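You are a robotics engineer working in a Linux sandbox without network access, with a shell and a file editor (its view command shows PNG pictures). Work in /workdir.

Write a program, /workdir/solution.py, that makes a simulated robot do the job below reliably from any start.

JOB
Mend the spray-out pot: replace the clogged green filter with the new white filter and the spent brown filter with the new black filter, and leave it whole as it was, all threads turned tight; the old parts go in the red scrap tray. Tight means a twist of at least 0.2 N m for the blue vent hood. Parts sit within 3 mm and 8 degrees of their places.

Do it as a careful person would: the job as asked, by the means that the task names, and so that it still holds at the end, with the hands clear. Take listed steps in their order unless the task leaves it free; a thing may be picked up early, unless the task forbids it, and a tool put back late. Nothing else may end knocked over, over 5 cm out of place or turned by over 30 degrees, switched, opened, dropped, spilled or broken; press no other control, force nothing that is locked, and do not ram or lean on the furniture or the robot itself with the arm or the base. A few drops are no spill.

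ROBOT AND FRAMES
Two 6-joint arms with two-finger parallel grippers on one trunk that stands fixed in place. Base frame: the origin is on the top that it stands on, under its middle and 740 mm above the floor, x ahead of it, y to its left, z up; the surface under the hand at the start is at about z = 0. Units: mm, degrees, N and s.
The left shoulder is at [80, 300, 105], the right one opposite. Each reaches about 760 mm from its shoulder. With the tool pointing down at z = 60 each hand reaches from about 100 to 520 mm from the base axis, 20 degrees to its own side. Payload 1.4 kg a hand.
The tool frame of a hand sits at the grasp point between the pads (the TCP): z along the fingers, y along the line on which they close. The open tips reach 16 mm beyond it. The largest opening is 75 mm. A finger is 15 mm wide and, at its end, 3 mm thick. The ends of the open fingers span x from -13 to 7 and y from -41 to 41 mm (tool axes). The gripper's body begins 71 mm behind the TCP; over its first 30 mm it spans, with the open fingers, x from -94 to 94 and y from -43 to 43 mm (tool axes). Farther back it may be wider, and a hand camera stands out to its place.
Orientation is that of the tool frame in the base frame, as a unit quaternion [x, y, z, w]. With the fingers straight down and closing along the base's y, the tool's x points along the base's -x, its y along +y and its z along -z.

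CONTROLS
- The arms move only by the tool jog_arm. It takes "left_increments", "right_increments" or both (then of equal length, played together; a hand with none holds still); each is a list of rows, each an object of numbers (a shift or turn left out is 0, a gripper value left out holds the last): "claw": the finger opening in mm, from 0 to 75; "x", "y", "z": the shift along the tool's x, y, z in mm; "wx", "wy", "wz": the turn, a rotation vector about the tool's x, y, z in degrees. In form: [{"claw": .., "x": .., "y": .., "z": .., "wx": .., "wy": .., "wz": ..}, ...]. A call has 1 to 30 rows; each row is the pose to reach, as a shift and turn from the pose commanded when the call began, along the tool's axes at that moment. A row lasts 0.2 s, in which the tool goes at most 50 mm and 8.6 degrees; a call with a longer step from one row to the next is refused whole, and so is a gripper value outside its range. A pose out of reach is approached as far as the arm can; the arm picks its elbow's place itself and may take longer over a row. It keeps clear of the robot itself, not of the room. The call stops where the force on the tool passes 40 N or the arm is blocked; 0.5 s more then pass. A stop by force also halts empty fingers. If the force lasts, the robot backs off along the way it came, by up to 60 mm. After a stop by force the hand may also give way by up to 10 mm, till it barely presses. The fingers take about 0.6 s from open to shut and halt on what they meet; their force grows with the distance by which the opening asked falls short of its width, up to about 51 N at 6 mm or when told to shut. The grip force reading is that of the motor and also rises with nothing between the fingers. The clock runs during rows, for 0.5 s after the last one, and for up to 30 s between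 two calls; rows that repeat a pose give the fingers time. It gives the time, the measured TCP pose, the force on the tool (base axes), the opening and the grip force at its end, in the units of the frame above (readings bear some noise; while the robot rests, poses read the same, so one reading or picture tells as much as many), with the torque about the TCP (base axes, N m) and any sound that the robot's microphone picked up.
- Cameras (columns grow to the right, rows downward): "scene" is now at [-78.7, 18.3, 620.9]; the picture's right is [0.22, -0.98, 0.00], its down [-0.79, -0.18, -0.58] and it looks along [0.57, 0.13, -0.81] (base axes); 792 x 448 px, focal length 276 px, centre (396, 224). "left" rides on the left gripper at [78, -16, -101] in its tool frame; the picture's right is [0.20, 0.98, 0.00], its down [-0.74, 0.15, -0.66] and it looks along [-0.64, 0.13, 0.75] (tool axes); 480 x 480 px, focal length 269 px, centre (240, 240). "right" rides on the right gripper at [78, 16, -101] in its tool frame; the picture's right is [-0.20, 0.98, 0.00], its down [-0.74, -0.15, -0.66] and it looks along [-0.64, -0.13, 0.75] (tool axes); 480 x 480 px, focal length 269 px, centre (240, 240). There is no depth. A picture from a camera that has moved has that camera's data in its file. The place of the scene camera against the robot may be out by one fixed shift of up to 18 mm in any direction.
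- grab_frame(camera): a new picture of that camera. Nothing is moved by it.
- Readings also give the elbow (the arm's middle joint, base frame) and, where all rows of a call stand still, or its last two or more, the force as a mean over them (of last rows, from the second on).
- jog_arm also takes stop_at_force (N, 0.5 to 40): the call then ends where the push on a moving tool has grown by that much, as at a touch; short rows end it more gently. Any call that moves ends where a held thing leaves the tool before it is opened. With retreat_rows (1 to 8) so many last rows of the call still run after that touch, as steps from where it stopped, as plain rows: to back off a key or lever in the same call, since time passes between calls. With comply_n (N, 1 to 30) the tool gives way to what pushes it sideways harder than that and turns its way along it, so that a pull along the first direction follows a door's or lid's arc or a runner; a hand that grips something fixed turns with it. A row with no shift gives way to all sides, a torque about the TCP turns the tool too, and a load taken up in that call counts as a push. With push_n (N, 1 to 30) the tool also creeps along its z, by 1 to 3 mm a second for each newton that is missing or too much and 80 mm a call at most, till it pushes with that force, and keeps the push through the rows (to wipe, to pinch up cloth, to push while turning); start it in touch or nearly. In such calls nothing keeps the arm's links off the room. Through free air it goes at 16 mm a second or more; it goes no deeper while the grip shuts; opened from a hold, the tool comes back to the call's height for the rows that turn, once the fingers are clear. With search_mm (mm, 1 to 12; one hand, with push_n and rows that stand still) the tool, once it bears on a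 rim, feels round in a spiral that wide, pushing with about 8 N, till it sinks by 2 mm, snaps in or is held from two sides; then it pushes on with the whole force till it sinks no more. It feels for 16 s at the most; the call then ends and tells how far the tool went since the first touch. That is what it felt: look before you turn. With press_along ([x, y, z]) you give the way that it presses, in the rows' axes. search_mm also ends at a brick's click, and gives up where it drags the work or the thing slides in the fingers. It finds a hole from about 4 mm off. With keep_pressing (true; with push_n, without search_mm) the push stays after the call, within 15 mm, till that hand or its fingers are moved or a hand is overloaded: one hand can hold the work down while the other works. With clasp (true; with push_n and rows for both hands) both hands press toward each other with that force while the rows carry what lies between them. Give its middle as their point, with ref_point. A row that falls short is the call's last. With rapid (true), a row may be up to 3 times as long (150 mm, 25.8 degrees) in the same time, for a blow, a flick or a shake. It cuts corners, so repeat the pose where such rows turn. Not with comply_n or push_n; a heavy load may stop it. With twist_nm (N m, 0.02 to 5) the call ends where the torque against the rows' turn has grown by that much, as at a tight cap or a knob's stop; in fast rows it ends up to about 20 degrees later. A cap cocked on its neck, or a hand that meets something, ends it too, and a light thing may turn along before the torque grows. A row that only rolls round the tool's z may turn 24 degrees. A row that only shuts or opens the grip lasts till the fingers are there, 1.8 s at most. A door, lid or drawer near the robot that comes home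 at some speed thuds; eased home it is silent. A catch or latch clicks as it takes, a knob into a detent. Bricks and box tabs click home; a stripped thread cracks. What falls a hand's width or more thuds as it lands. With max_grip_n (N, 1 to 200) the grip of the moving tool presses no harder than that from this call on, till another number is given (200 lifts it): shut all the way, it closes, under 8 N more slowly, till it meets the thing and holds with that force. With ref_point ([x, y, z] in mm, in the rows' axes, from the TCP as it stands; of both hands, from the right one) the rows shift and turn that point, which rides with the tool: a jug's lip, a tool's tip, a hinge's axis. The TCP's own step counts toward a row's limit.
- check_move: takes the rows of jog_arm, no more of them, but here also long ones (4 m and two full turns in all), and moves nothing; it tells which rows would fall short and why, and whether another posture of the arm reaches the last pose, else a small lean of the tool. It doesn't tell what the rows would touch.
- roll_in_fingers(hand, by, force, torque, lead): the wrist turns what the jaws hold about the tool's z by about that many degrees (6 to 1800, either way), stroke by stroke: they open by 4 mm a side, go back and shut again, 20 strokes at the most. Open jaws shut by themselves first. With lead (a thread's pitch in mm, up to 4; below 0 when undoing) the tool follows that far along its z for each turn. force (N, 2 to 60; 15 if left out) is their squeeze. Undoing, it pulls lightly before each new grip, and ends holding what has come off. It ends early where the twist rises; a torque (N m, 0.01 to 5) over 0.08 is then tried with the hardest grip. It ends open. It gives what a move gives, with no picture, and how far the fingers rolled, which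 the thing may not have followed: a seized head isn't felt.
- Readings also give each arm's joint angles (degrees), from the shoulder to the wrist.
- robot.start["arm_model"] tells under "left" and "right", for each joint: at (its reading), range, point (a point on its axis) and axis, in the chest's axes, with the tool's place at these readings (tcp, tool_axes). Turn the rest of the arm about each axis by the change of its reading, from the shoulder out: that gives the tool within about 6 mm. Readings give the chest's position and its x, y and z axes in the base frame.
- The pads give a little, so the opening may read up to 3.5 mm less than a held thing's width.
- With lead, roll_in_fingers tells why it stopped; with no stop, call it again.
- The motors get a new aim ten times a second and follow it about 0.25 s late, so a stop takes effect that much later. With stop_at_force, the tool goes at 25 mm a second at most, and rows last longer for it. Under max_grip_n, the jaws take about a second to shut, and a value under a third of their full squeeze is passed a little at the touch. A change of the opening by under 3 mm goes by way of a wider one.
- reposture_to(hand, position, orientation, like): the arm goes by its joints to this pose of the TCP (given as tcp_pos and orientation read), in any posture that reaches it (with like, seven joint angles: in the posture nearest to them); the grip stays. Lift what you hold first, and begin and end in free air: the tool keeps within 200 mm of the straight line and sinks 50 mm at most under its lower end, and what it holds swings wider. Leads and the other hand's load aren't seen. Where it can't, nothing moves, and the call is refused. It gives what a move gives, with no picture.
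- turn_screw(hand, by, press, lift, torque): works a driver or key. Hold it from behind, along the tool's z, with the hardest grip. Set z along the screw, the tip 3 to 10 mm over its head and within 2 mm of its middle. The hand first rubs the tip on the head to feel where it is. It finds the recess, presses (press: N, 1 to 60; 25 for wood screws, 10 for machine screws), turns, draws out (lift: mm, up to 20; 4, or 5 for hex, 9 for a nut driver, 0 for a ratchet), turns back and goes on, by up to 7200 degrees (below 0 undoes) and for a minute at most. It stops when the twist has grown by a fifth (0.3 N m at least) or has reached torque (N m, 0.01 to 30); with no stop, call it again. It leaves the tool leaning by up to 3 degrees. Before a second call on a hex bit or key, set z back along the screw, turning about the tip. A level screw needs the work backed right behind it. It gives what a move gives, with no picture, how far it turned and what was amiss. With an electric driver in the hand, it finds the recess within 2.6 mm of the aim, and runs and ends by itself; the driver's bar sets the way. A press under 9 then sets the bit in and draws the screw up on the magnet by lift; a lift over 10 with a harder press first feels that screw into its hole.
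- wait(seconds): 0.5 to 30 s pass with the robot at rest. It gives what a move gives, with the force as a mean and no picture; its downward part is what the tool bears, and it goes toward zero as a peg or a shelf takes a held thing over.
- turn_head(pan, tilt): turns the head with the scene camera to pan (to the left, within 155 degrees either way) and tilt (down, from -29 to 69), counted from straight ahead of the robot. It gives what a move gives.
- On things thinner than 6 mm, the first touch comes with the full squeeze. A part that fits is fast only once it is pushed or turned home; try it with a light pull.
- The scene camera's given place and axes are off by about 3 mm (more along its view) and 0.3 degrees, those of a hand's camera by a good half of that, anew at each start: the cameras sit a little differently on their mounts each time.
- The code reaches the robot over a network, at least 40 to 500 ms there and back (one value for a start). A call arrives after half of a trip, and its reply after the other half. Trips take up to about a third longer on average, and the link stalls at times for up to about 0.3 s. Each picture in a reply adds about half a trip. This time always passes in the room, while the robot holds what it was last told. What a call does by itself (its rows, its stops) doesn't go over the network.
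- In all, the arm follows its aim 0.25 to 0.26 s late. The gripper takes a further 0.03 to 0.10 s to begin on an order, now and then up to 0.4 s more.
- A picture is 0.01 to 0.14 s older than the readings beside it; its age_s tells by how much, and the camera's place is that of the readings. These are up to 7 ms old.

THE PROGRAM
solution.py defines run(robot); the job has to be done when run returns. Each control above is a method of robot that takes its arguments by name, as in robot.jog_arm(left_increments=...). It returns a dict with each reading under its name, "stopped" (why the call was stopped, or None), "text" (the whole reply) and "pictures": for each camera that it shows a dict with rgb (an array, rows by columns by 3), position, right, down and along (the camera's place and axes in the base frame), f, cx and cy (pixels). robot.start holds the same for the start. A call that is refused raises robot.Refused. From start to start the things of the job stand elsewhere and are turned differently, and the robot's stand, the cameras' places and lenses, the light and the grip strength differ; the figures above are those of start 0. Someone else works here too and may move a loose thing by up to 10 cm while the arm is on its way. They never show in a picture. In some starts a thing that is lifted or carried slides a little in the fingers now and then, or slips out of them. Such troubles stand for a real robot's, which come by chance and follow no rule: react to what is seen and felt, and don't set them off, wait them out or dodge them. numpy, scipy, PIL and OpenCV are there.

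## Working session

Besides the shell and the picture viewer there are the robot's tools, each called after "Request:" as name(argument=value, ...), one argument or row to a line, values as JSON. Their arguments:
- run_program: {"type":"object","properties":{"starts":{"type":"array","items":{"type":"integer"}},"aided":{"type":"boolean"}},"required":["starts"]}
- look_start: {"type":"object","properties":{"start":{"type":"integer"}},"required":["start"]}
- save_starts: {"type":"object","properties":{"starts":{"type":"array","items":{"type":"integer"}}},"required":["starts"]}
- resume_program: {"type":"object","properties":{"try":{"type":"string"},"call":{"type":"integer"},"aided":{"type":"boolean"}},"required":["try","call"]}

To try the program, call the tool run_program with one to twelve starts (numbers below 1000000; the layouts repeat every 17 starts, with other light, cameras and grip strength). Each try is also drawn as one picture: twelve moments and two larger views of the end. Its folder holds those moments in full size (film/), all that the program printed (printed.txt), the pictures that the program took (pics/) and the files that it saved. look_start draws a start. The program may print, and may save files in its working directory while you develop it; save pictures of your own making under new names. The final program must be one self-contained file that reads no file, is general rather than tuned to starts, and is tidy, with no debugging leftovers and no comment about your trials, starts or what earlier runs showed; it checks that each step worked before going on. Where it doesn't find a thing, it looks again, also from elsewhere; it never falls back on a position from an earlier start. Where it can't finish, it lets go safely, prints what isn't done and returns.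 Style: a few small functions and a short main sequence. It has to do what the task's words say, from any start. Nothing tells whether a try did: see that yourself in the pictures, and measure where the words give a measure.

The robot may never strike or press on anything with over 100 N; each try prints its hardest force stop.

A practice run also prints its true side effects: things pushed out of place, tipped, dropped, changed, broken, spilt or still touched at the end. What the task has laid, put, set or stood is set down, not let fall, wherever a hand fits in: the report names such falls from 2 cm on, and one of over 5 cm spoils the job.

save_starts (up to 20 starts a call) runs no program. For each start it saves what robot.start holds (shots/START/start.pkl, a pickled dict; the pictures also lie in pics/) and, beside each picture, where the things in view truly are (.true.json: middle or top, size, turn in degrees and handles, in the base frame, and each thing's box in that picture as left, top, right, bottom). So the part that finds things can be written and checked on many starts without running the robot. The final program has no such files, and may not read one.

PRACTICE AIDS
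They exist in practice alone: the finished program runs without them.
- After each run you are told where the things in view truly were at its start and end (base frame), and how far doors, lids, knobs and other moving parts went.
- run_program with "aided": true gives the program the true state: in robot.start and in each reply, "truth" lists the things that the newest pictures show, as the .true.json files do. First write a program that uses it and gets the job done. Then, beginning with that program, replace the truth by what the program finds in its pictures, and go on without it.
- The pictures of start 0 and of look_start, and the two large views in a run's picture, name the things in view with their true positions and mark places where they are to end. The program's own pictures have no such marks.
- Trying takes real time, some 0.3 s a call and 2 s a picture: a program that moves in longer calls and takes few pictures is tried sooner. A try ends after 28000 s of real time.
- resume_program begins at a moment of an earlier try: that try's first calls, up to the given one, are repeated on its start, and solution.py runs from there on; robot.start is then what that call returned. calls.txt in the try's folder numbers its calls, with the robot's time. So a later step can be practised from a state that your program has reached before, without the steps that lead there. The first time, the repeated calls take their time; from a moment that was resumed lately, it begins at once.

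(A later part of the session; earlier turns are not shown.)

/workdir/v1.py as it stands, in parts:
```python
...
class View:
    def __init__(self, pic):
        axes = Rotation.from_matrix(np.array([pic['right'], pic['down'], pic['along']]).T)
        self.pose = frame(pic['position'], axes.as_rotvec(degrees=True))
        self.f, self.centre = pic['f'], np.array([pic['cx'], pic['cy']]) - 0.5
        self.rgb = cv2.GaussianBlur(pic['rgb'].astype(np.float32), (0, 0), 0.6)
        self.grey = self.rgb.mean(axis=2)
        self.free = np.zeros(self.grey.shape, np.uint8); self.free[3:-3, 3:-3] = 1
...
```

```bash
cd /workdir; mkdir -p src; cat > src/a_geometry.py <<'E'
"""Mend the spray-out pot: hood off, old filters to the scrap tray, new ones on, hood tight.

The head camera finds things roughly. Every grip and fit is then aimed with the hand's own camera,
by matching the outline of the thing to the picture, because the arms' readings are millimetres
and degrees off. The hands lean outward, as the wrist cannot point straight down at the height of
the hood, and so the hood is turned in strokes of the whole hand about the hood's axis.

Poses are 4 x 4 matrices; units are mm, degrees, N and N m.
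"""
import itertools

import cv2
import numpy as np
from numpy.linalg import inv, norm
from scipy import ndimage
from scipy.spatial.transform import Rotation

UP = np.array([0.0, 0.0, 1.0])


class Trouble(Exception):
    """A step did not work."""


# ---------------------------------------------------------------- geometry

def frame(at=(0, 0, 0), turn=(0, 0, 0)):
    pose = np.eye(4)
    pose[:3, :3] = Rotation.from_rotvec(turn, degrees=True).as_matrix()
    pose[:3, 3] = at
    return pose


def turn_of(pose):
    return Rotation.from_matrix(pose[:3, :3]).as_rotvec(degrees=True)


def apply(pose, points):
    return np.asarray(points, float) @ pose[:3, :3].T + pose[:3, 3]


def nudged(pose, shift=(0, 0, 0), turn=(0, 0, 0)):
    """The pose shifted, and turned about its own origin, along the base's axes."""
    return frame(pose[:3, 3] + shift, turn) @ frame(-pose[:3, 3]) @ pose


def raised(pose, height):
    return pose @ frame(height * UP)


def upright(at, axis=UP, heading=0):
    """The pose at a point with z along an axis and x toward a heading."""
    tilt = np.degrees(np.arccos(np.clip(unit(axis)[2], -1, 1)))
    return frame(at, tilt * unit(np.cross(UP, axis))) @ frame(turn=heading * UP)


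def unit(v):
    return v / (norm(v, axis=-1, keepdims=True) + 1e-9)


def heading_of(v):
    return np.degrees(np.arctan2(v[1], v[0]))


def angle_between(a, b):
    return np.degrees(np.arccos(np.clip(unit(a) @ unit(b), -1, 1)))


def circle(count):
    angles = np.linspace(0, 2 * np.pi, count, endpoint=False)
    return np.c_[np.cos(angles), np.sin(angles), np.zeros(count)]


E
cat > src/b_shapes.py <<'E'
# ---------------------------------------------------------------- shapes

ANY, DARK, BRIGHT, LIGHT_LINE, DARK_LINE = range(5)  # how an edge looks; DARK: darker inside


class Shape:
    """The edges that a thing shows. They run anticlockwise as seen, with the thing on their left.

    drums (x, radius, bottom, top) are solid and hide edges; rings (x, y, radius, z, look) are level
    circles; sides (x, radius, bottom, top, look) are a drum's contours; lines are (start, end, look).
    """

    def __init__(self, drums=(), rings=(), sides=(), lines=()):
        self.drums, self.rings, self.sides, self.lines = map(list, (drums, rings, sides, lines))

    def edges(self, eye):
        """Points, directions and looks of the edges that are visible from eye."""
        runs, lines = [], list(self.lines)
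        for x, y, radius, z, look in self.rings:
            out = circle(int(np.clip(3 * radius, 10, 72)))
            runs.append(([x, y, z] + radius * out, np.cross(UP, out), [look] * len(out)))
        for (x, radius, bottom, top, look), way in itertools.product(self.sides, (1, -1)):
            to_eye = eye[:2] - [x, 0]
            angle = np.arctan2(to_eye[1], to_eye[0]) + way * np.arccos(min(radius / norm(to_eye), 1))
            ends = [(x + radius * np.cos(angle), radius * np.sin(angle), z) for z in (bottom, top)]
            lines.append((*ends[::way], look))
        for start, end, look in lines:
            span = np.subtract(end, start)
            count = int(np.clip(norm(span) / 3, 2, 16))
            along = (np.arange(count)[:, None] + 0.5) / count
            runs.append((start + along * span, np.tile(unit(span), (count, 1)), [look] * count))
        points, directions, looks = (np.concatenate(column) for column in zip(*runs))
        seen, ray = np.ones(len(points), bool), eye - points
        for x, radius, bottom, top in self.drums:
            enter, leave = np.sort(([bottom + 0.4, top - 0.4] - points[:, 2:]) / ray[:, 2:]).clip(0, 1).T
            off = points[:, :2] - [x, 0]
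            nearest = np.clip(-(off * ray[:, :2]).sum(1) / (ray[:, :2] ** 2).sum(1), enter, leave)
            seen &= (leave <= enter) | (norm(off + nearest[:, None] * ray[:, :2], axis=1) > radius - 0.4)
        return points[seen], directions[seen], looks[seen]


def polygon(corners, look):
    return [(a, b, look) for a, b in zip(corners, corners[1:])]


# The pot's origin is at the foot of its post, on top of the threaded neck; x points away from the fork.
POST_FOOT, POST_HEIGHT, FILTER_HEIGHT, HOOD_HEIGHT, HOOD_SEAT, THREAD = 106, 33, 16, 46, -8, 6
POT_DRUMS = [(0, 8, 0, 31), (0, 24, -8, 0), (-17, 48, -24, -9), (-17, 43, -84, -24),
             (-17, 47, -96, -83), (-17, 66, -106, -96)]
POT_RINGS = [(-17, 0, 47.8, -10.7, ANY), (-17, 0, 47.9, -23.7, DARK), (-17, 0, 66.2, -96.4, ANY),
             (-17, 0, 66, -106, DARK), (-17, 0, 47, -96.3, DARK)]


def pot_shape(filters, hooded):
    """The pot with so many filters on its post, with or without the hood."""
    drums, rings, sides = list(POT_DRUMS), list(POT_RINGS), [(-17, 48, -24, -10, ANY)]
    if hooded:
        return Shape(drums + [(0, 29, -8, 44)], rings, sides + [(0, 29, 0, 36, ANY)] * 2)
    rings += [(0, 0, 8, z, DARK_LINE) for z in (7, 15, 23)] + [(0, 0, 24, 0, ANY)]
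    sides += [(0, 8, 0, 30, ANY)]
    if filters:
        drums += [(0, 22.5, 0, filters * FILTER_HEIGHT)]
        sides += [(0, 22.5, 0, filters * FILTER_HEIGHT, ANY)] * 2
    return Shape(drums, rings, sides)


# A filter's and the hood's origin is the middle of its underside.
WHITE_FILTER = Shape([(0, 22.4, 0, 16)], [(0, 0, 22.2, 16, BRIGHT), (0, 0, 9.3, 16, DARK), (0, 0, 22.4, 0, ANY)],
                     [(0, 22.4, 1, 15, ANY)])
DARK_FILTER = Shape([(0, 22, 0, 15.5)], [(0, 0, 22.3, 15.4, LIGHT_LINE), (0, 0, 9.3, 16, ANY),
                                         (0, 0, 22.5, 0, DARK)], [(0, 22.4, 2, 14, ANY)])
HOOD = Shape([(0, 28.6, 0, 45.5)],
             [(0, 0, 28.7, 45.3, ANY), (0, 0, 29.3, 0.5, ANY)] + [(x, y, 3, 46, DARK) for x, y, _ in 17 * circle(8)],
             [(0, 29, 2, 44, ANY)])
# The leaflet's origin is the middle of its foot; it leans back toward x.
LEAFLET = Shape(lines=polygon([(0, 210, 0), (0, -210, 0), (190, -210, 265), (190, 210, 265), (0, 210, 0)], BRIGHT))
# The contour of one finger in the tool frame, y counted outward from its pad.
FINGER = np.array([[-44.5, 0.7, -34.6], [-6.9, 0, 14.5], [5.6, 0, 15.2], [7.1, 2.1, 14.1], [7.7, 6.6, -13.4],
                   [-4.6, 31.7, -46.1]])


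def finger_contours(gap):
    one = FINGER + [0, gap / 2, 0]
    return one[::-1], one * [1, -1, 1]


E
cat > src/c_vision.py <<'E'
# ---------------------------------------------------------------- seeing

PLAN_STEP = 2.5
PLAN = np.stack(np.meshgrid(np.arange(-60, 680, PLAN_STEP), np.arange(-620, 620, PLAN_STEP), 0.0,
                            indexing='ij'), axis=-1)[:, :, 0]


class View:
    """A picture with its camera. `free` marks the pixels that the hand does not cover."""

    def __init__(self, picture, shift=(0, 0, 0)):
        axes = Rotation.from_matrix(np.array([picture['right'], picture['down'], picture['along']]).T)
        self.pose = frame(np.add(picture['position'], shift), axes.as_rotvec(degrees=True))
        self.focal, self.centre = picture['f'], np.array([picture['cx'], picture['cy']]) - 0.5
        self.rgb = cv2.GaussianBlur(picture['rgb'].astype(np.float32), (0, 0), 0.6)
        self.grey = self.rgb.mean(axis=2)
        self.free = np.pad(np.ones(np.subtract(self.grey.shape, 6), np.uint8), 3)

    def project(self, points):
        local = apply(inv(self.pose), points)
        return local[..., :2] / np.maximum(local[..., 2:], 1) * self.focal + self.centre

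    def cover(self, points):
        hull = cv2.convexHull(self.project(points).round().astype(np.int32))
        cv2.fillConvexPoly(self.free, hull, 0)
        cv2.polylines(self.free, [hull], True, 0, 3)

    @staticmethod
    def sample(image, pixels):
        count = pixels.size // 2
        rows = np.resize(pixels.astype(np.float32), (count // 1024 + 1, 1024, 2))
        values = cv2.remap(image, rows, None, cv2.INTER_LINEAR).reshape(-1, *image.shape[2:])
        return values[:count].reshape(pixels.shape[:-1] + image.shape[2:])

    def plan(self, image, z):
        """The image as seen from above, supposing that all of it lies at height z."""
        return self.sample(image, self.project(PLAN + z * UP))

    def tones(self):
        """Logarithms of red, green and blue, against the colour of the table."""
        logs = np.log(self.rgb + 4)
        table = (self.plan(self.free, 0) > 0) & (norm(PLAN - [200, 0, 0], axis=-1) < 400)
        return logs - np.median(self.plan(logs, 0)[table] if table.any() else logs[0], axis=0)

    def trace(self, shape, pose):
        """The shape's edges: points, their pixels, outward normals in the picture, looks."""
        points, directions, looks = shape.edges(apply(inv(pose), self.pose[:3, 3]))
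        pixels = self.project(apply(pose, points))
        along = unit(self.project(apply(pose, points + directions)) - pixels)
        return points, pixels, np.c_[-along[:, 1], along[:, 0]], looks

    def contrast(self, pixels, normals, looks, reach):
        """Offsets along the normals, and how well the picture shows each edge at them."""
        offsets = np.arange(-reach - 2, reach + 2.1, 0.5)
        grey = self.sample(self.grey, pixels[..., None, :] + offsets[:, None] * normals[:, None])
        step = grey[..., 6:-2] - grey[..., 2:-6]
        inner, outer = grey[..., 4:-4] - grey[..., :-8], grey[..., 4:-4] - grey[..., 8:]
        found = np.choose(looks[:, None], [abs(step), step, -step, np.minimum(inner, outer),
                                           -np.maximum(inner, outer)])
        return offsets[4:-4], found / (grey.mean(axis=-1, keepdims=True) + 10)

    def nearest_edges(self, pixels, normals, looks, reach):
        """How far along its normal each edge lies, and a weight for it."""
        offsets, found = self.contrast(pixels, normals, looks, reach + 0.5)
        peaks = np.where(found[:, 1:-1] >= np.maximum(found[:, :-2], found[:, 2:]), found[:, 1:-1], 0).clip(0)
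        best = np.argmax(np.sqrt(peaks) * np.exp(-0.5 * (offsets[1:-1] / reach) ** 2), axis=1)
        rows = np.arange(len(best))
        a, b, c = (found[rows, best + k] for k in range(3))
        fraction = np.clip((c - a) / np.maximum(2 * b - a - c, 1e-6), -1, 1)
        return offsets[best + 1] + fraction / 4, np.clip((peaks[rows, best] - 0.03) / 0.15, 0, 1)


def fit(view, shape, start, spread, reaches=(5, 4, 3, 2, 1.5, 1.5)):
    """Draw a pose onto the picture's edges. spread: how far shift and turn may plausibly be off.

    Returns the share of the outline that matches, and the pose.
    """
    change, stiffness = np.zeros(6), np.array(spread, float) ** -2
    for reach in reaches:
        traced = view.trace(shape, nudged(start, change[:3], change[3:]))
        shown = view.sample(view.free, traced[1]) > 0
        if shown.mean() < 0.3:
            return 0.0, start
        points, pixels, normals, looks = (column[shown] for column in traced)
        offsets, weights = view.nearest_edges(pixels, normals, looks, reach)
        moved = [view.project(apply(nudged(start, c[:3], c[3:]), points)) for c in change + 0.1 * np.eye(6)]
        slopes = 10 * ((np.array(moved) - pixels) * normals).sum(axis=2).T
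        step = np.zeros(6)
        for _ in range(4):
            trust = 0.5 * weights / (1 + (4 * (offsets - slopes @ step) / reach) ** 2)
            step = np.linalg.solve(slopes.T @ (trust[:, None] * slopes) + np.diag(stiffness),
                                   slopes.T @ (trust * offsets) - stiffness * change)
        change += step
    match = np.mean(weights * np.exp(-((offsets - slopes @ step) / 0.7) ** 2))
    return float(match), nudged(start, change[:3], change[3:])


def search(view, shape, guesses, radius, spread):
    """Slide each guessed pose about within a radius, fit the likeliest, return the best match and pose."""
    steps = np.linspace(-radius, radius, 2 * int(radius / 2.5) + 1)
    shifts = np.array([(x, y, 0) for x in steps for y in steps if np.hypot(x, y) <= radius * 1.1])
    starts = []
    for guess in guesses:
        points, _, normals, looks = (column[::2] for column in view.trace(shape, guess))
        pixels = view.project(apply(guess, points) + shifts[:, None])
        shown = view.sample(view.free, pixels) > 0
        strength = np.clip(view.contrast(pixels, normals, looks, 1.5)[1].max(axis=-1) / 0.3, 0, 1)
        scores = (strength * shown).sum(axis=1) / np.maximum(shown.sum(axis=1), 0.5 * len(points))
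        for _ in range(2):
            best = scores.argmax()
            starts.append((scores[best], nudged(guess, shifts[best])))
            scores[norm(shifts - shifts[best], axis=1) < 6] = 0
    starts.sort(key=lambda s: -s[0])
    return max((fit(view, shape, pose, spread) for _, pose in starts[:5]), key=lambda s: s[0])


def patches(view, image, z, inside, outside, headings=(0,), count=6, size=40):
    """Poses at height z where the image is higher inside than outside (regions in x, y), best first."""
    plan, shown = view.plan(image, z), view.plan(view.free, z).astype(np.float32)
    steps = np.arange(-size, size + 1, PLAN_STEP)
    points = np.stack(np.meshgrid(steps, steps, 0.0, indexing='ij'), axis=-1)[:, :, 0]

    def mean_over(region, heading):
        kernel = region(*np.moveaxis(apply(frame(turn=-heading * UP), points), -1, 0)[:2]).astype(np.float32)
        return cv2.filter2D(plan * shown, -1, kernel) / np.maximum(cv2.filter2D(shown, -1, kernel), kernel.sum() / 2)

    scores = np.array([mean_over(inside, h) - mean_over(outside, h) for h in headings])
    best = scores.max(axis=0) * shown
    cells = np.argwhere((best == ndimage.maximum_filter(best, 13)) & (best > 0))
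    cells = sorted(map(tuple, cells), key=lambda cell: -best[cell])[:count]
    return [(best[c], upright(PLAN[c] + z * UP, heading=headings[scores[:, c[0], c[1]].argmax()])) for c in cells]


def between(inner, outer):
    return lambda x, y: (np.hypot(x, y) >= inner) & (np.hypot(x, y) <= outer)


def spot_tray(view):
    red, green, _ = np.moveaxis(view.tones(), -1, 0)
    found = patches(view, (red - green > 0.7).astype(np.float32), 18, lambda x, y: (abs(x) < 83) & (abs(y) < 68),
                    lambda x, y: np.maximum(abs(x) - 88, abs(y) - 73).__floordiv__(12) == 0, range(0, 180, 5), 1, 130)
    return [nudged(pose, -18 * UP) for score, pose in found if score > 0.5]


def spot_leaflet(view):
    found = patches(view, view.tones().mean(axis=2).clip(-0.2, 0.5), 0,
                    lambda x, y: (abs(x - 7) < 6) & (abs(y) < 210), lambda x, y: (abs(x + 7) < 6) & (abs(y) < 210),
                    range(-80, 81, 2), 3, 220)
    fits = [fit(view, LEAFLET, pose @ frame((0, slide, 0)), (10, 30, 8, 0.5, 2, 3), (12, 8, 6, 4, 3, 2))
            for _, pose in found for slide in (-50, -25, 0, 25, 50)]
    return [pose for match, pose in sorted(fits, key=lambda s: -s[0])[:1] if match > 0.25]


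def spot_hood(view, z):
    """Where a hood may stand with its underside at height z."""
    red, _, blue = np.moveaxis(view.tones(), -1, 0)
    found = patches(view, (blue - red).clip(0, 1), z + HOOD_HEIGHT, between(0, 28), between(33, 40))
    fits = [search(view, HOOD, [nudged(pose, -HOOD_HEIGHT * UP, turn * UP) for turn in range(0, 45, 9)], 12,
                   (5, 5, 5, 1, 1, 10)) for score, pose in found[:4] if score > 0.15]
    return sorted(fits, key=lambda s: -s[0])


def colour_of(view, pose):
    """The colour of the filter at a pose."""
    face = view.project(apply(pose, 15.5 * circle(24) + FILTER_HEIGHT * UP))
    red, green, blue = np.median(view.sample(view.tones(), face), axis=0)
    return red, green, blue


def tilted(pose):
    return [pose] + [nudged(pose, turn=18 * axis) for axis in circle(6)]


def spot_filter(view, name):
    grey = view.tones().mean(axis=2)
    if name == 'white':
        shape, image, outside = WHITE_FILTER, grey, lambda x, y: between(0, 7)(x, y) | between(26, 28)(x, y)
    else:
        shape, image, outside = DARK_FILTER, -grey, between(27, 36)
    found = patches(view, image, 19, between(11, 19), outside, count=25)
    fits = [search(view, shape, tilted(nudged(pose, -FILTER_HEIGHT * UP)), 5, (5, 5, 5, 8, 8, 1))+(score,)
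            for score, pose in found if score > 0.1]
    return sorted(fits, key=lambda s: -s[0])


E
cat > t_scene.py <<'E'
import sys,pickle,json,time,glob
exec(''.join(open(f).read() for f in sorted(glob.glob('src/[abc]_*.py'))))
np.set_printoptions(precision=1,suppress=True,linewidth=200)
for i in map(int,sys.argv[1:]):
    s=pickle.load(open(f'shots/{i}/start.pkl','rb')); v=View(s['pictures']['scene'])
    T={t['name']:t for t in json.load(open(f'shots/{i}/pics/000_scene.true.json'))['things']}
    t0=time.time(); o=f'{i:2d}'
    tr=T['red scrap tray']; o+=' tray '+' '.join(f"{p[:2,3]-tr['centre'][:2]} {(heading_of(p[:,0])-tr['yaw']+90)%180-90:.0f}" for p in spot_tray(v))
    lf=T['spray-out pot leaflet']; o+=' leaf '+' '.join(f"{apply(p,[96,0,0])-np.r_[lf['centre'][:2],0]} {(heading_of(p[:,0])-lf['yaw']-90):.0f} {angle_between(p[:3,2],UP):.0f}" for p in spot_leaflet(v))
    h=T['blue vent hood']; o+=' hood '+' '.join(f"{m:.2f}{apply(p,[0,0,23])-h['centre']}" for m,p in spot_hood(v,98)[:2])
    print(o,'%.1fs'%(time.time()-t0))
    for n in ('white','black'):
        c=T.get(n+' filter',{}).get('centre',[0,0,0])
        print('     ',n,' | '.join(f"{m:.2f} {sc:.2f} {np.round(apply(p,[0,0,8])-c).astype(int)} {np.array(colour_of(v,p))}" for m,p,sc in spot_filter(v,n)[:3]))
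E
python3 t_scene.py $(seq 0 16)
```

```text
 0 tray [  0.5 -13.5] 0 leaf [ 17.1   3.7 -21.5] 2 3 hood 0.77[ 0.8 -8.9  4.8] 0.40[156.3 -11.3  -2.2] 18.2s
      white 0.76 0.77 [-1 -3  1] [0.2 0.2 0.3] | 0.43 0.29 [ 318 -836    5] [-0.8 -0.8 -0.7] | 0.40 0.31 [ 316 -905    2] [-1.6 -1.6 -1.6]
      black 0.51 0.90 [ 2 -4 -3] [-0.9 -0.9 -0.9] | 0.34 0.82 [ 383 -187   -3] [-0.4 -0.3 -0.3] | 0.31 0.69 [ 189 -319   -2] [-0.4 -0.4 -0.4]
 1 tray [4. 8.] 2 leaf [ 19.6   0.8 -19.5] -3 2 hood 0.78[6.6 9.8 4.5] 0.44[105.4  25.7  -0.7] 18.6s
      white 0.85 0.79 [ 9 15  2] [0.5 0.5 0.6] | 0.54 0.34 [243 169   4] [-0.9 -0.8 -0.7] | 0.45 0.34 [ 241 -681    1] [-0.9 -0.8 -0.7]
      black 0.59 1.17 [ 4 13  7] [-1.1 -1.2 -1.1] | 0.35 0.82 [ 278 -866    2] [-1.9 -2.1 -2.1] | 0.31 0.72 [  44 -910    6] [-1.  -1.1 -1.1]
 2 tray  leaf [  89.5 -165.6   -4.4] 85 2 hood 0.76[-4.3 -9.7  5.2] 0.32[ 260.1 -105.7   -2.8] 16.4s
      white 0.79 0.71 [ -2 -11   1] [-0.  -0.1 -0.1] | 0.37 0.43 [225  92   1] [-0.6 -0.6 -0.5] | 0.34 0.41 [276 152   1] [-0.  -0.1 -0.2]
      black 0.52 0.85 [ 0 -8 -2] [-1.2 -1.2 -1.2] | 0.48 0.85 [205 316 -12] [-1.1 -1.2 -1.1] | 0.39 0.68 [ 407 -405   -6] [-1.1 -1.1 -1. ]
 3 tray [  1.5 -13.5] -1 leaf [ 9.8 -6.8  3.6] -0 1 hood 0.77[ 1.9 -9.4  4.8] 0.34[259.3 -70.7  -3.5] 17.0s
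      white 0.85 0.77 [ 7 -2 -4] [0.3 0.3 0.4] | 0.44 0.44 [ 375 -655   -5] [0. 0. 0.] | 0.43 0.45 [378  78  -7] [-1.  -1.  -0.9]
      black 0.48 0.90 [ 0 -9  6] [-0.9 -0.9 -0.8] | 0.34 0.73 [352 -86   5] [-0.5 -0.5 -0.5] | 0.32 1.24 [ 308 -610    6] [-2.2 -2.3 -2.4]
 4 tray [ 3.5 -8. ] 1 leaf [-2.4 -3.8 28.3] -1 4 hood 0.68[ 4.7 -4.1  5.8] 0.39[140.5 -20.6  -3.7] 20.2s
      white 0.84 0.78 [ 3 -1  3] [0.5 0.5 0.6] | 0.41 0.32 [ 437 -445    1] [-0.9 -0.9 -0.8] | 0.40 0.33 [445 442   2] [-0.8 -0.8 -0.7]
      black 0.49 0.86 [5 4 7] [-0.9 -0.9 -0.9] | 0.30 0.55 [386 180   4] [-1.6 -1.6 -1.7] | 0.30 0.71 [ 266 -399    6] [-0.5 -0.5 -0.5]
 5 tray [ 3.5 -5. ] -1 leaf [ 15.6 -15.3 -15.7] -3 2 hood 0.75[ 5.3 -5.4  2.4] 0.42[95.7 81.5 -3.2] 18.6s
      white 0.85 0.73 [ 3 -4  2] [0.5 0.5 0.5] | 0.38 0.35 [ 460 -461    4] [-0.8 -0.8 -0.7] | 0.34 0.33 [262 -33   2] [-0.  0.  0.]
      black 0.47 0.86 [ 1 -5  6] [-1.  -1.  -0.9] | 0.28 0.63 [ 141 -306    5] [-0.3 -0.3 -0.3] | 0.28 0.82 [218 156   0] [-1.8 -1.9 -1.9]
 6 tray [ 4. -5.] 0 leaf [ 22.5  10.8 -23.8] 1 3 hood 0.75[ 4.2 -4.1  2.9] 0.41[210.7  70.3  -1. ] 18.4s
      white 0.76 0.87 [ 4  0 -1] [0.4 0.4 0.5] | 0.36 0.29 [357 335  -1] [-0.7 -0.7 -0.6] | 0.34 0.38 [ 116 -393   -2] [ 0.  -0.8 -0.8]
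      black 0.53 0.77 [ 2 -2  5] [-1.1 -1.1 -1. ] | 0.33 0.91 [ 314 -537    2] [-1.9 -2.1 -2.2] | 0.30 0.72 [128 -52   5] [-0.6 -0.6 -0.6]
 7 tray [-7.  -1.5] 1 leaf [-8.  -0.2 17.8] -0 4 hood 0.81[-4.9  0.2  3.8] 0.42[203.   31.9  -3.8] 18.2s
      white 0.84 0.65 [ 1  6 -6] [0.4 0.4 0.4] | 0.42 0.34 [ 365 -762   -4] [-0.9 -0.8 -0.7] | 0.42 0.34 [354  85  -4] [-0.9 -0.8 -0.8]
      black 0.48 1.02 [-7 -1  6] [-0.9 -0.9 -0.8] | 0.32 0.68 [ 128 -222    5] [-0.3 -0.3 -0.3] | 0.31 0.73 [227 218   3] [-1.6 -1.6 -1.6]
 8 tray [ 1.5 -9.5] 1 leaf [ 33.4  14.8 -29.1] -1 4 hood 0.75[ 1.2 -7.   4.9] 0.41[169.3 -57.2  -3. ] 18.7s
      white 0.70 0.77 [ 4 -4  1] [-0.  -0.1 -0.1] | 0.32 0.30 [  94 -577    5] [0.3 0.3 0.4] | 0.30 0.30 [-105 -419    1] [-0.7 -0.2  0.3]
      black 0.54 0.79 [ 2 -4  0] [-0.8 -0.9 -0.8] | 0.31 0.69 [382 264  -3] [-1.5 -1.6 -1.6] | 0.30 1.01 [ 422 -723    0] [-1.8 -1.9 -1.9]
 9 tray [ 7.5 -4.5] 2 leaf [ 2.5 -1.5 18.4] 1 4 hood 0.77[ 6.7 -2.3  3.1] 0.38[247.3 -21.4  -4.3] 17.0s
      white 0.79 0.49 [11  1 -5] [0.5 0.5 0.6] | 0.39 0.31 [ 300 -660   -1] [-0.8 -0.8 -0.7] | 0.39 0.32 [280 178  -4] [-0.8 -0.7 -0.7]
      black 0.55 0.77 [ 7 -1 -2] [-0.8 -0.8 -0.7] | 0.28 0.59 [409 239  -5] [-1.4 -1.4 -1.4] | 0.28 0.94 [ 424 -759   -3] [-1.7 -1.8 -1.9]
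10 tray [-6. -4.] -2 leaf [ 148.2 -181.7    2.1] 77 0 hood 0.75[-5.8 -2.5  4.3] 0.39[96.1 -0.5 -4.1] 19.7s
      white 0.87 0.80 [-7 -2  0] [0.5 0.5 0.5] | 0.38 0.38 [ 411 -671    0] [-0.6 -0.6 -0.5] | 0.34 0.35 [456 213   2] [-0.8 -0.8 -0.7]
      black 0.53 0.89 [-4 -1 -1] [-0.9 -0.9 -0.8] | 0.45 0.65 [  94 -778   -8] [-1.  -1.  -0.9] | 0.32 0.66 [317 -44  -3] [-0.6 -0.6 -0.6]
11 tray [ 4. -1.] -2 leaf [-1.2  2.8 22.6] -1 4 hood 0.76[3.4 2.7 4.8] 0.34[ 235.  -101.6   -2.4] 17.3s
      white 0.74 0.71 [7 5 1] [0.5 0.5 0.5] | 0.31 0.36 [ 205 -501    3] [-0.6 -0.5 -0.4] | 0.29 0.32 [ 329 -474    4] [-0.7 -0.7 -0.6]
      black 0.52 0.76 [ 6  7 -3] [-0.9 -0.9 -0.8] | 0.29 0.53 [ 499 -272   -4] [-0.3 -0.3 -0.2] | 0.29 0.55 [-115   68   -4] [-1.2 -1.3 -1.3]
12 tray [ 16.5 -10. ] -1 leaf [ 42.3   9.1 -24.8] 0 3 hood 0.77[15.5 -5.3  5.2] 0.43[192.3   6.2  -3. ] 16.4s
      white 0.76 0.77 [23  3 -7] [0.4 0.5 0.5] | 0.43 0.45 [375 162  -3] [-0.8 -0.8 -0.7] | 0.35 0.36 [   4 -400   -7] [-0.7 -0.2  0.3]
      black 0.50 0.84 [13 -4  4] [-0.9 -0.9 -0.8] | 0.37 0.91 [566 -81   4] [-0.6 -0.5 -0.5] | 0.36 0.72 [ 352 -196    5] [-0.5 -0.5 -0.6]
13 tray [  5.  -10.5] 3 leaf [ 3.4 -8.7 20.7] -1 4 hood 0.80[ 7.3 -8.4  3.6] 0.42[178.5 109.5  -1.6] 16.2s
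      white 0.68 0.95 [12 -4  1] [-0.1 -0.1 -0.1] | 0.42 0.36 [ 263 -831    1] [-0.8 -0.8 -0.7] | 0.37 0.39 [130  33   3] [-0.8 -0.8 -0.7]
      black 0.52 0.89 [ 6 -7  5] [-0.9 -0.9 -0.8] | 0.35 0.65 [490 -12   8] [-0.7 -0.7 -0.8] | 0.32 0.70 [ 307 -171    7] [-0.4 -0.4 -0.5]
14 tray [-3.5  0. ] 0 leaf  hood 0.74[0.6 5.4 3.4] 0.43[113.8  47.4  -3.5] 17.0s
      white 0.74 0.83 [ 1 11  2] [0.4 0.3 0.3] | 0.41 0.32 [ 270 -811    0] [-1.  -0.9 -0.8] | 0.34 0.30 [ 165 -384    6] [0.2 0.2 0.2]
      black 0.32 0.71 [506  90  14] [-0.3 -0.3 -0.3] | 0.30 0.55 [670 350  13] [-1. -1. -1.] | 0.29 0.73 [651 199  15] [-0.8 -0.7 -0.5]
15 tray [7.  6.5] 0 leaf [ 2.8  9.  16.5] 0 3 hood 0.79[5.3 6.1 3.5] 0.42[221.6  24.4  -3.4] 18.9s
      white 0.86 0.77 [5 7 1] [0.4 0.5 0.5] | 0.42 0.29 [437 322   3] [-0.8 -0.8 -0.7] | 0.36 0.31 [354 355   2] [-0.6 -0.6 -0.5]
      black 0.52 0.92 [2 7 7] [-0.8 -0.9 -0.8] | 0.36 0.89 [ 305 -116    4] [-0.6 -0.6 -0.6] | 0.33 0.61 [237 292  -2] [-1.4 -1.5 -1.5]
16 tray [-5.5 -6.5] 1 leaf [ -7.3 -19.   -9.7] -3 1 hood 0.82[-3.9 -4.4  4.2] 0.32[183.6  62.4  -0.6] 24.5s
      white 0.88 0.81 [-1 -2 -5] [0.5 0.5 0.6] | 0.45 0.36 [485 287  -4] [0.5 0.5 0.5] | 0.43 0.33 [458 310  -9] [0.1 0.1 0.2]
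      black 0.57 0.97 [-3 -1 -1] [-0.9 -0.9 -0.8] | 0.42 0.63 [476 180  -1] [-0.5 -0.5 -0.5] | 0.38 0.87 [372  17  -4] [-0.9 -0.9 -0.8]
```

Request:
save_starts(
  starts=[17,18,19,20,21,22,23,24,25,26,27,28,29,30,31,32,33],
)

```text
shots/17: start.pkl, pics/000_scene.true.json, pics/000_right.true.json, pics/000_left.true.json
shots/18: start.pkl, pics/000_scene.true.json, pics/000_right.true.json, pics/000_left.true.json
shots/19: start.pkl, pics/000_scene.true.json, pics/000_right.true.json, pics/000_left.true.json
shots/20: start.pkl, pics/000_scene.true.json, pics/000_right.true.json, pics/000_left.true.json
shots/21: start.pkl, pics/000_scene.true.json, pics/000_right.true.json, pics/000_left.true.json
shots/22: start.pkl, pics/000_scene.true.json, pics/000_right.true.json, pics/000_left.true.json
shots/23: start.pkl, pics/000_scene.true.json, pics/000_right.true.json, pics/000_left.true.json
shots/24: start.pkl, pics/000_scene.true.json, pics/000_right.true.json, pics/000_left.true.json
shots/25: start.pkl, pics/000_scene.true.json, pics/000_right.true.json, pics/000_left.true.json
shots/26: start.pkl, pics/000_scene.true.json, pics/000_right.true.json, pics/000_left.true.json
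shots/27: start.pkl, pics/000_scene.true.json, pics/000_right.true.json, pics/000_left.true.json
shots/28: start.pkl, pics/000_scene.true.json, pics/000_right.true.json, pics/000_left.true.json
shots/29: start.pkl, pics/000_scene.true.json, pics/000_right.true.json, pics/000_left.true.json
shots/30: start.pkl, pics/000_scene.true.json, pics/000_right.true.json, pics/000_left.true.json
shots/31: start.pkl, pics/000_scene.true.json, pics/000_right.true.json, pics/000_left.true.json
shots/32: start.pkl, pics/000_scene.true.json, pics/000_right.true.json, pics/000_left.true.json
start 33: the simulator could not run this start; take another
```

```bash
cd /workdir; ls; ls src runs; cat src/a_geometry.py src/b_shapes.py
```

```text
__pycache__
an1.py
dev.py
geo.py
geo2.py
geo3.py
kin.py
lg.py
pics
runs
shots
show.py
solution.py
src
start0
t_scene.py
tile.py
v1.py
vis0.py
runs:
002_start0
003_start0
003_start1
003_start17
004_start0
005_start0
006_start0
007_start0
008_start0

src:
a_geometry.py
b_shapes.py
c_vision.py
"""Mend the spray-out pot: hood off, old filters to the scrap tray, new ones on, hood tight.

The head camera finds things roughly. Every grip and fit is then aimed with the hand's own camera,
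by matching the outline of the thing to the picture, because the arms' readings are millimetres
and degrees off. The hands lean outward, as the wrist cannot point straight down at the height of
the hood, and so the hood is turned in strokes of the whole hand about the hood's axis.

Poses are 4 x 4 matrices; units are mm, degrees, N and N m.
"""
import itertools

import cv2
import numpy as np
from numpy.linalg import inv, norm
from scipy import ndimage
from scipy.spatial.transform import Rotation

UP = np.array([0.0, 0.0, 1.0])


class Trouble(Exception):
    """A step did not work."""


# ---------------------------------------------------------------- geometry

def frame(at=(0, 0, 0), turn=(0, 0, 0)):
    pose = np.eye(4)
    pose[:3, :3] = Rotation.from_rotvec(turn, degrees=True).as_matrix()
    pose[:3, 3] = at
    return pose


def turn_of(pose):
    return Rotation.from_matrix(pose[:3, :3]).as_rotvec(degrees=True)


def apply(pose, points):
    return np.asarray(points, float) @ pose[:3, :3].T + pose[:3, 3]


def nudged(pose, shift=(0, 0, 0), turn=(0, 0, 0)):
    """The pose shifted, and turned about its own origin, along the base's axes."""
    return frame(pose[:3, 3] + shift, turn) @ frame(-pose[:3, 3]) @ pose


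def raised(pose, height):
    return pose @ frame(height * UP)


def upright(at, axis=UP, heading=0):
    """The pose at a point with z along an axis and x toward a heading."""
    tilt = np.degrees(np.arccos(np.clip(unit(axis)[2], -1, 1)))
    return frame(at, tilt * unit(np.cross(UP, axis))) @ frame(turn=heading * UP)


def unit(v):
    return v / (norm(v, axis=-1, keepdims=True) + 1e-9)


def heading_of(v):
    return np.degrees(np.arctan2(v[1], v[0]))


def angle_between(a, b):
    return np.degrees(np.arccos(np.clip(unit(a) @ unit(b), -1, 1)))


def circle(count):
    angles = np.linspace(0, 2 * np.pi, count, endpoint=False)
    return np.c_[np.cos(angles), np.sin(angles), np.zeros(count)]


# ---------------------------------------------------------------- shapes

ANY, DARK, BRIGHT, LIGHT_LINE, DARK_LINE = range(5)  # how an edge looks; DARK: darker inside


class Shape:
    """The edges that a thing shows. They run anticlockwise as seen, with the thing on their left.

    drums (x, radius, bottom, top) are solid and hide edges; rings (x, y, radius, z, look) are level
    circles; sides (x, radius, bottom, top, look) are a drum's contours; lines are (start, end, look).
    """

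    def __init__(self, drums=(), rings=(), sides=(), lines=()):
        self.drums, self.rings, self.sides, self.lines = map(list, (drums, rings, sides, lines))

    def edges(self, eye):
        """Points, directions and looks of the edges that are visible from eye."""
        runs, lines = [], list(self.lines)
        for x, y, radius, z, look in self.rings:
            out = circle(int(np.clip(3 * radius, 10, 72)))
            runs.append(([x, y, z] + radius * out, np.cross(UP, out), [look] * len(out)))
        for (x, radius, bottom, top, look), way in itertools.product(self.sides, (1, -1)):
            to_eye = eye[:2] - [x, 0]
            angle = np.arctan2(to_eye[1], to_eye[0]) + way * np.arccos(min(radius / norm(to_eye), 1))
            ends = [(x + radius * np.cos(angle), radius * np.sin(angle), z) for z in (bottom, top)]
            lines.append((*ends[::way], look))
        for start, end, look in lines:
            span = np.subtract(end, start)
            count = int(np.clip(norm(span) / 3, 2, 16))
            along = (np.arange(count)[:, None] + 0.5) / count
            runs.append((start + along * span, np.tile(unit(span), (count, 1)), [look] * count))
        points, directions, looks = (np.concatenate(column) for column in zip(*runs))
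        seen, ray = np.ones(len(points), bool), eye - points
        for x, radius, bottom, top in self.drums:
            enter, leave = np.sort(([bottom + 0.4, top - 0.4] - points[:, 2:]) / ray[:, 2:]).clip(0, 1).T
            off = points[:, :2] - [x, 0]
            nearest = np.clip(-(off * ray[:, :2]).sum(1) / (ray[:, :2] ** 2).sum(1), enter, leave)
            seen &= (leave <= enter) | (norm(off + nearest[:, None] * ray[:, :2], axis=1) > radius - 0.4)
        return points[seen], directions[seen], looks[seen]


def polygon(corners, look):
    return [(a, b, look) for a, b in zip(corners, corners[1:])]


# The pot's origin is at the foot of its post, on top of the threaded neck; x points away from the fork.
POST_FOOT, POST_HEIGHT, FILTER_HEIGHT, HOOD_HEIGHT, HOOD_SEAT, THREAD = 106, 33, 16, 46, -8, 6
POT_DRUMS = [(0, 8, 0, 31), (0, 24, -8, 0), (-17, 48, -24, -9), (-17, 43, -84, -24),
             (-17, 47, -96, -83), (-17, 66, -106, -96)]
POT_RINGS = [(-17, 0, 47.8, -10.7, ANY), (-17, 0, 47.9, -23.7, DARK), (-17, 0, 66.2, -96.4, ANY),
             (-17, 0, 66, -106, DARK), (-17, 0, 47, -96.3, DARK)]


def pot_shape(filters, hooded):
    """The pot with so many filters on its post, with or without the hood."""
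    drums, rings, sides = list(POT_DRUMS), list(POT_RINGS), [(-17, 48, -24, -10, ANY)]
    if hooded:
        return Shape(drums + [(0, 29, -8, 44)], rings, sides + [(0, 29, 0, 36, ANY)] * 2)
    rings += [(0, 0, 8, z, DARK_LINE) for z in (7, 15, 23)] + [(0, 0, 24, 0, ANY)]
    sides += [(0, 8, 0, 30, ANY)]
    if filters:
        drums += [(0, 22.5, 0, filters * FILTER_HEIGHT)]
        sides += [(0, 22.5, 0, filters * FILTER_HEIGHT, ANY)] * 2
    return Shape(drums, rings, sides)


# A filter's and the hood's origin is the middle of its underside.
WHITE_FILTER = Shape([(0, 22.4, 0, 16)], [(0, 0, 22.2, 16, BRIGHT), (0, 0, 9.3, 16, DARK), (0, 0, 22.4, 0, ANY)],
                     [(0, 22.4, 1, 15, ANY)])
DARK_FILTER = Shape([(0, 22, 0, 15.5)], [(0, 0, 22.3, 15.4, LIGHT_LINE), (0, 0, 9.3, 16, ANY),
                                         (0, 0, 22.5, 0, DARK)], [(0, 22.4, 2, 14, ANY)])
HOOD = Shape([(0, 28.6, 0, 45.5)],
             [(0, 0, 28.7, 45.3, ANY), (0, 0, 29.3, 0.5, ANY)] + [(x, y, 3, 46, DARK) for x, y, _ in 17 * circle(8)],
             [(0, 29, 2, 44, ANY)])
# The leaflet's origin is the middle of its foot; it leans back toward x.
LEAFLET = Shape(lines=polygon([(0, 210, 0), (0, -210, 0), (190, -210, 265), (190, 210, 265), (0, 210, 0)], BRIGHT))
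# The contour of one finger in the tool frame, y counted outward from its pad.
FINGER = np.array([[-44.5, 0.7, -34.6], [-6.9, 0, 14.5], [5.6, 0, 15.2], [7.1, 2.1, 14.1], [7.7, 6.6, -13.4],
                   [-4.6, 31.7, -46.1]])


def finger_contours(gap):
    one = FINGER + [0, gap / 2, 0]
    return one[::-1], one * [1, -1, 1]
```

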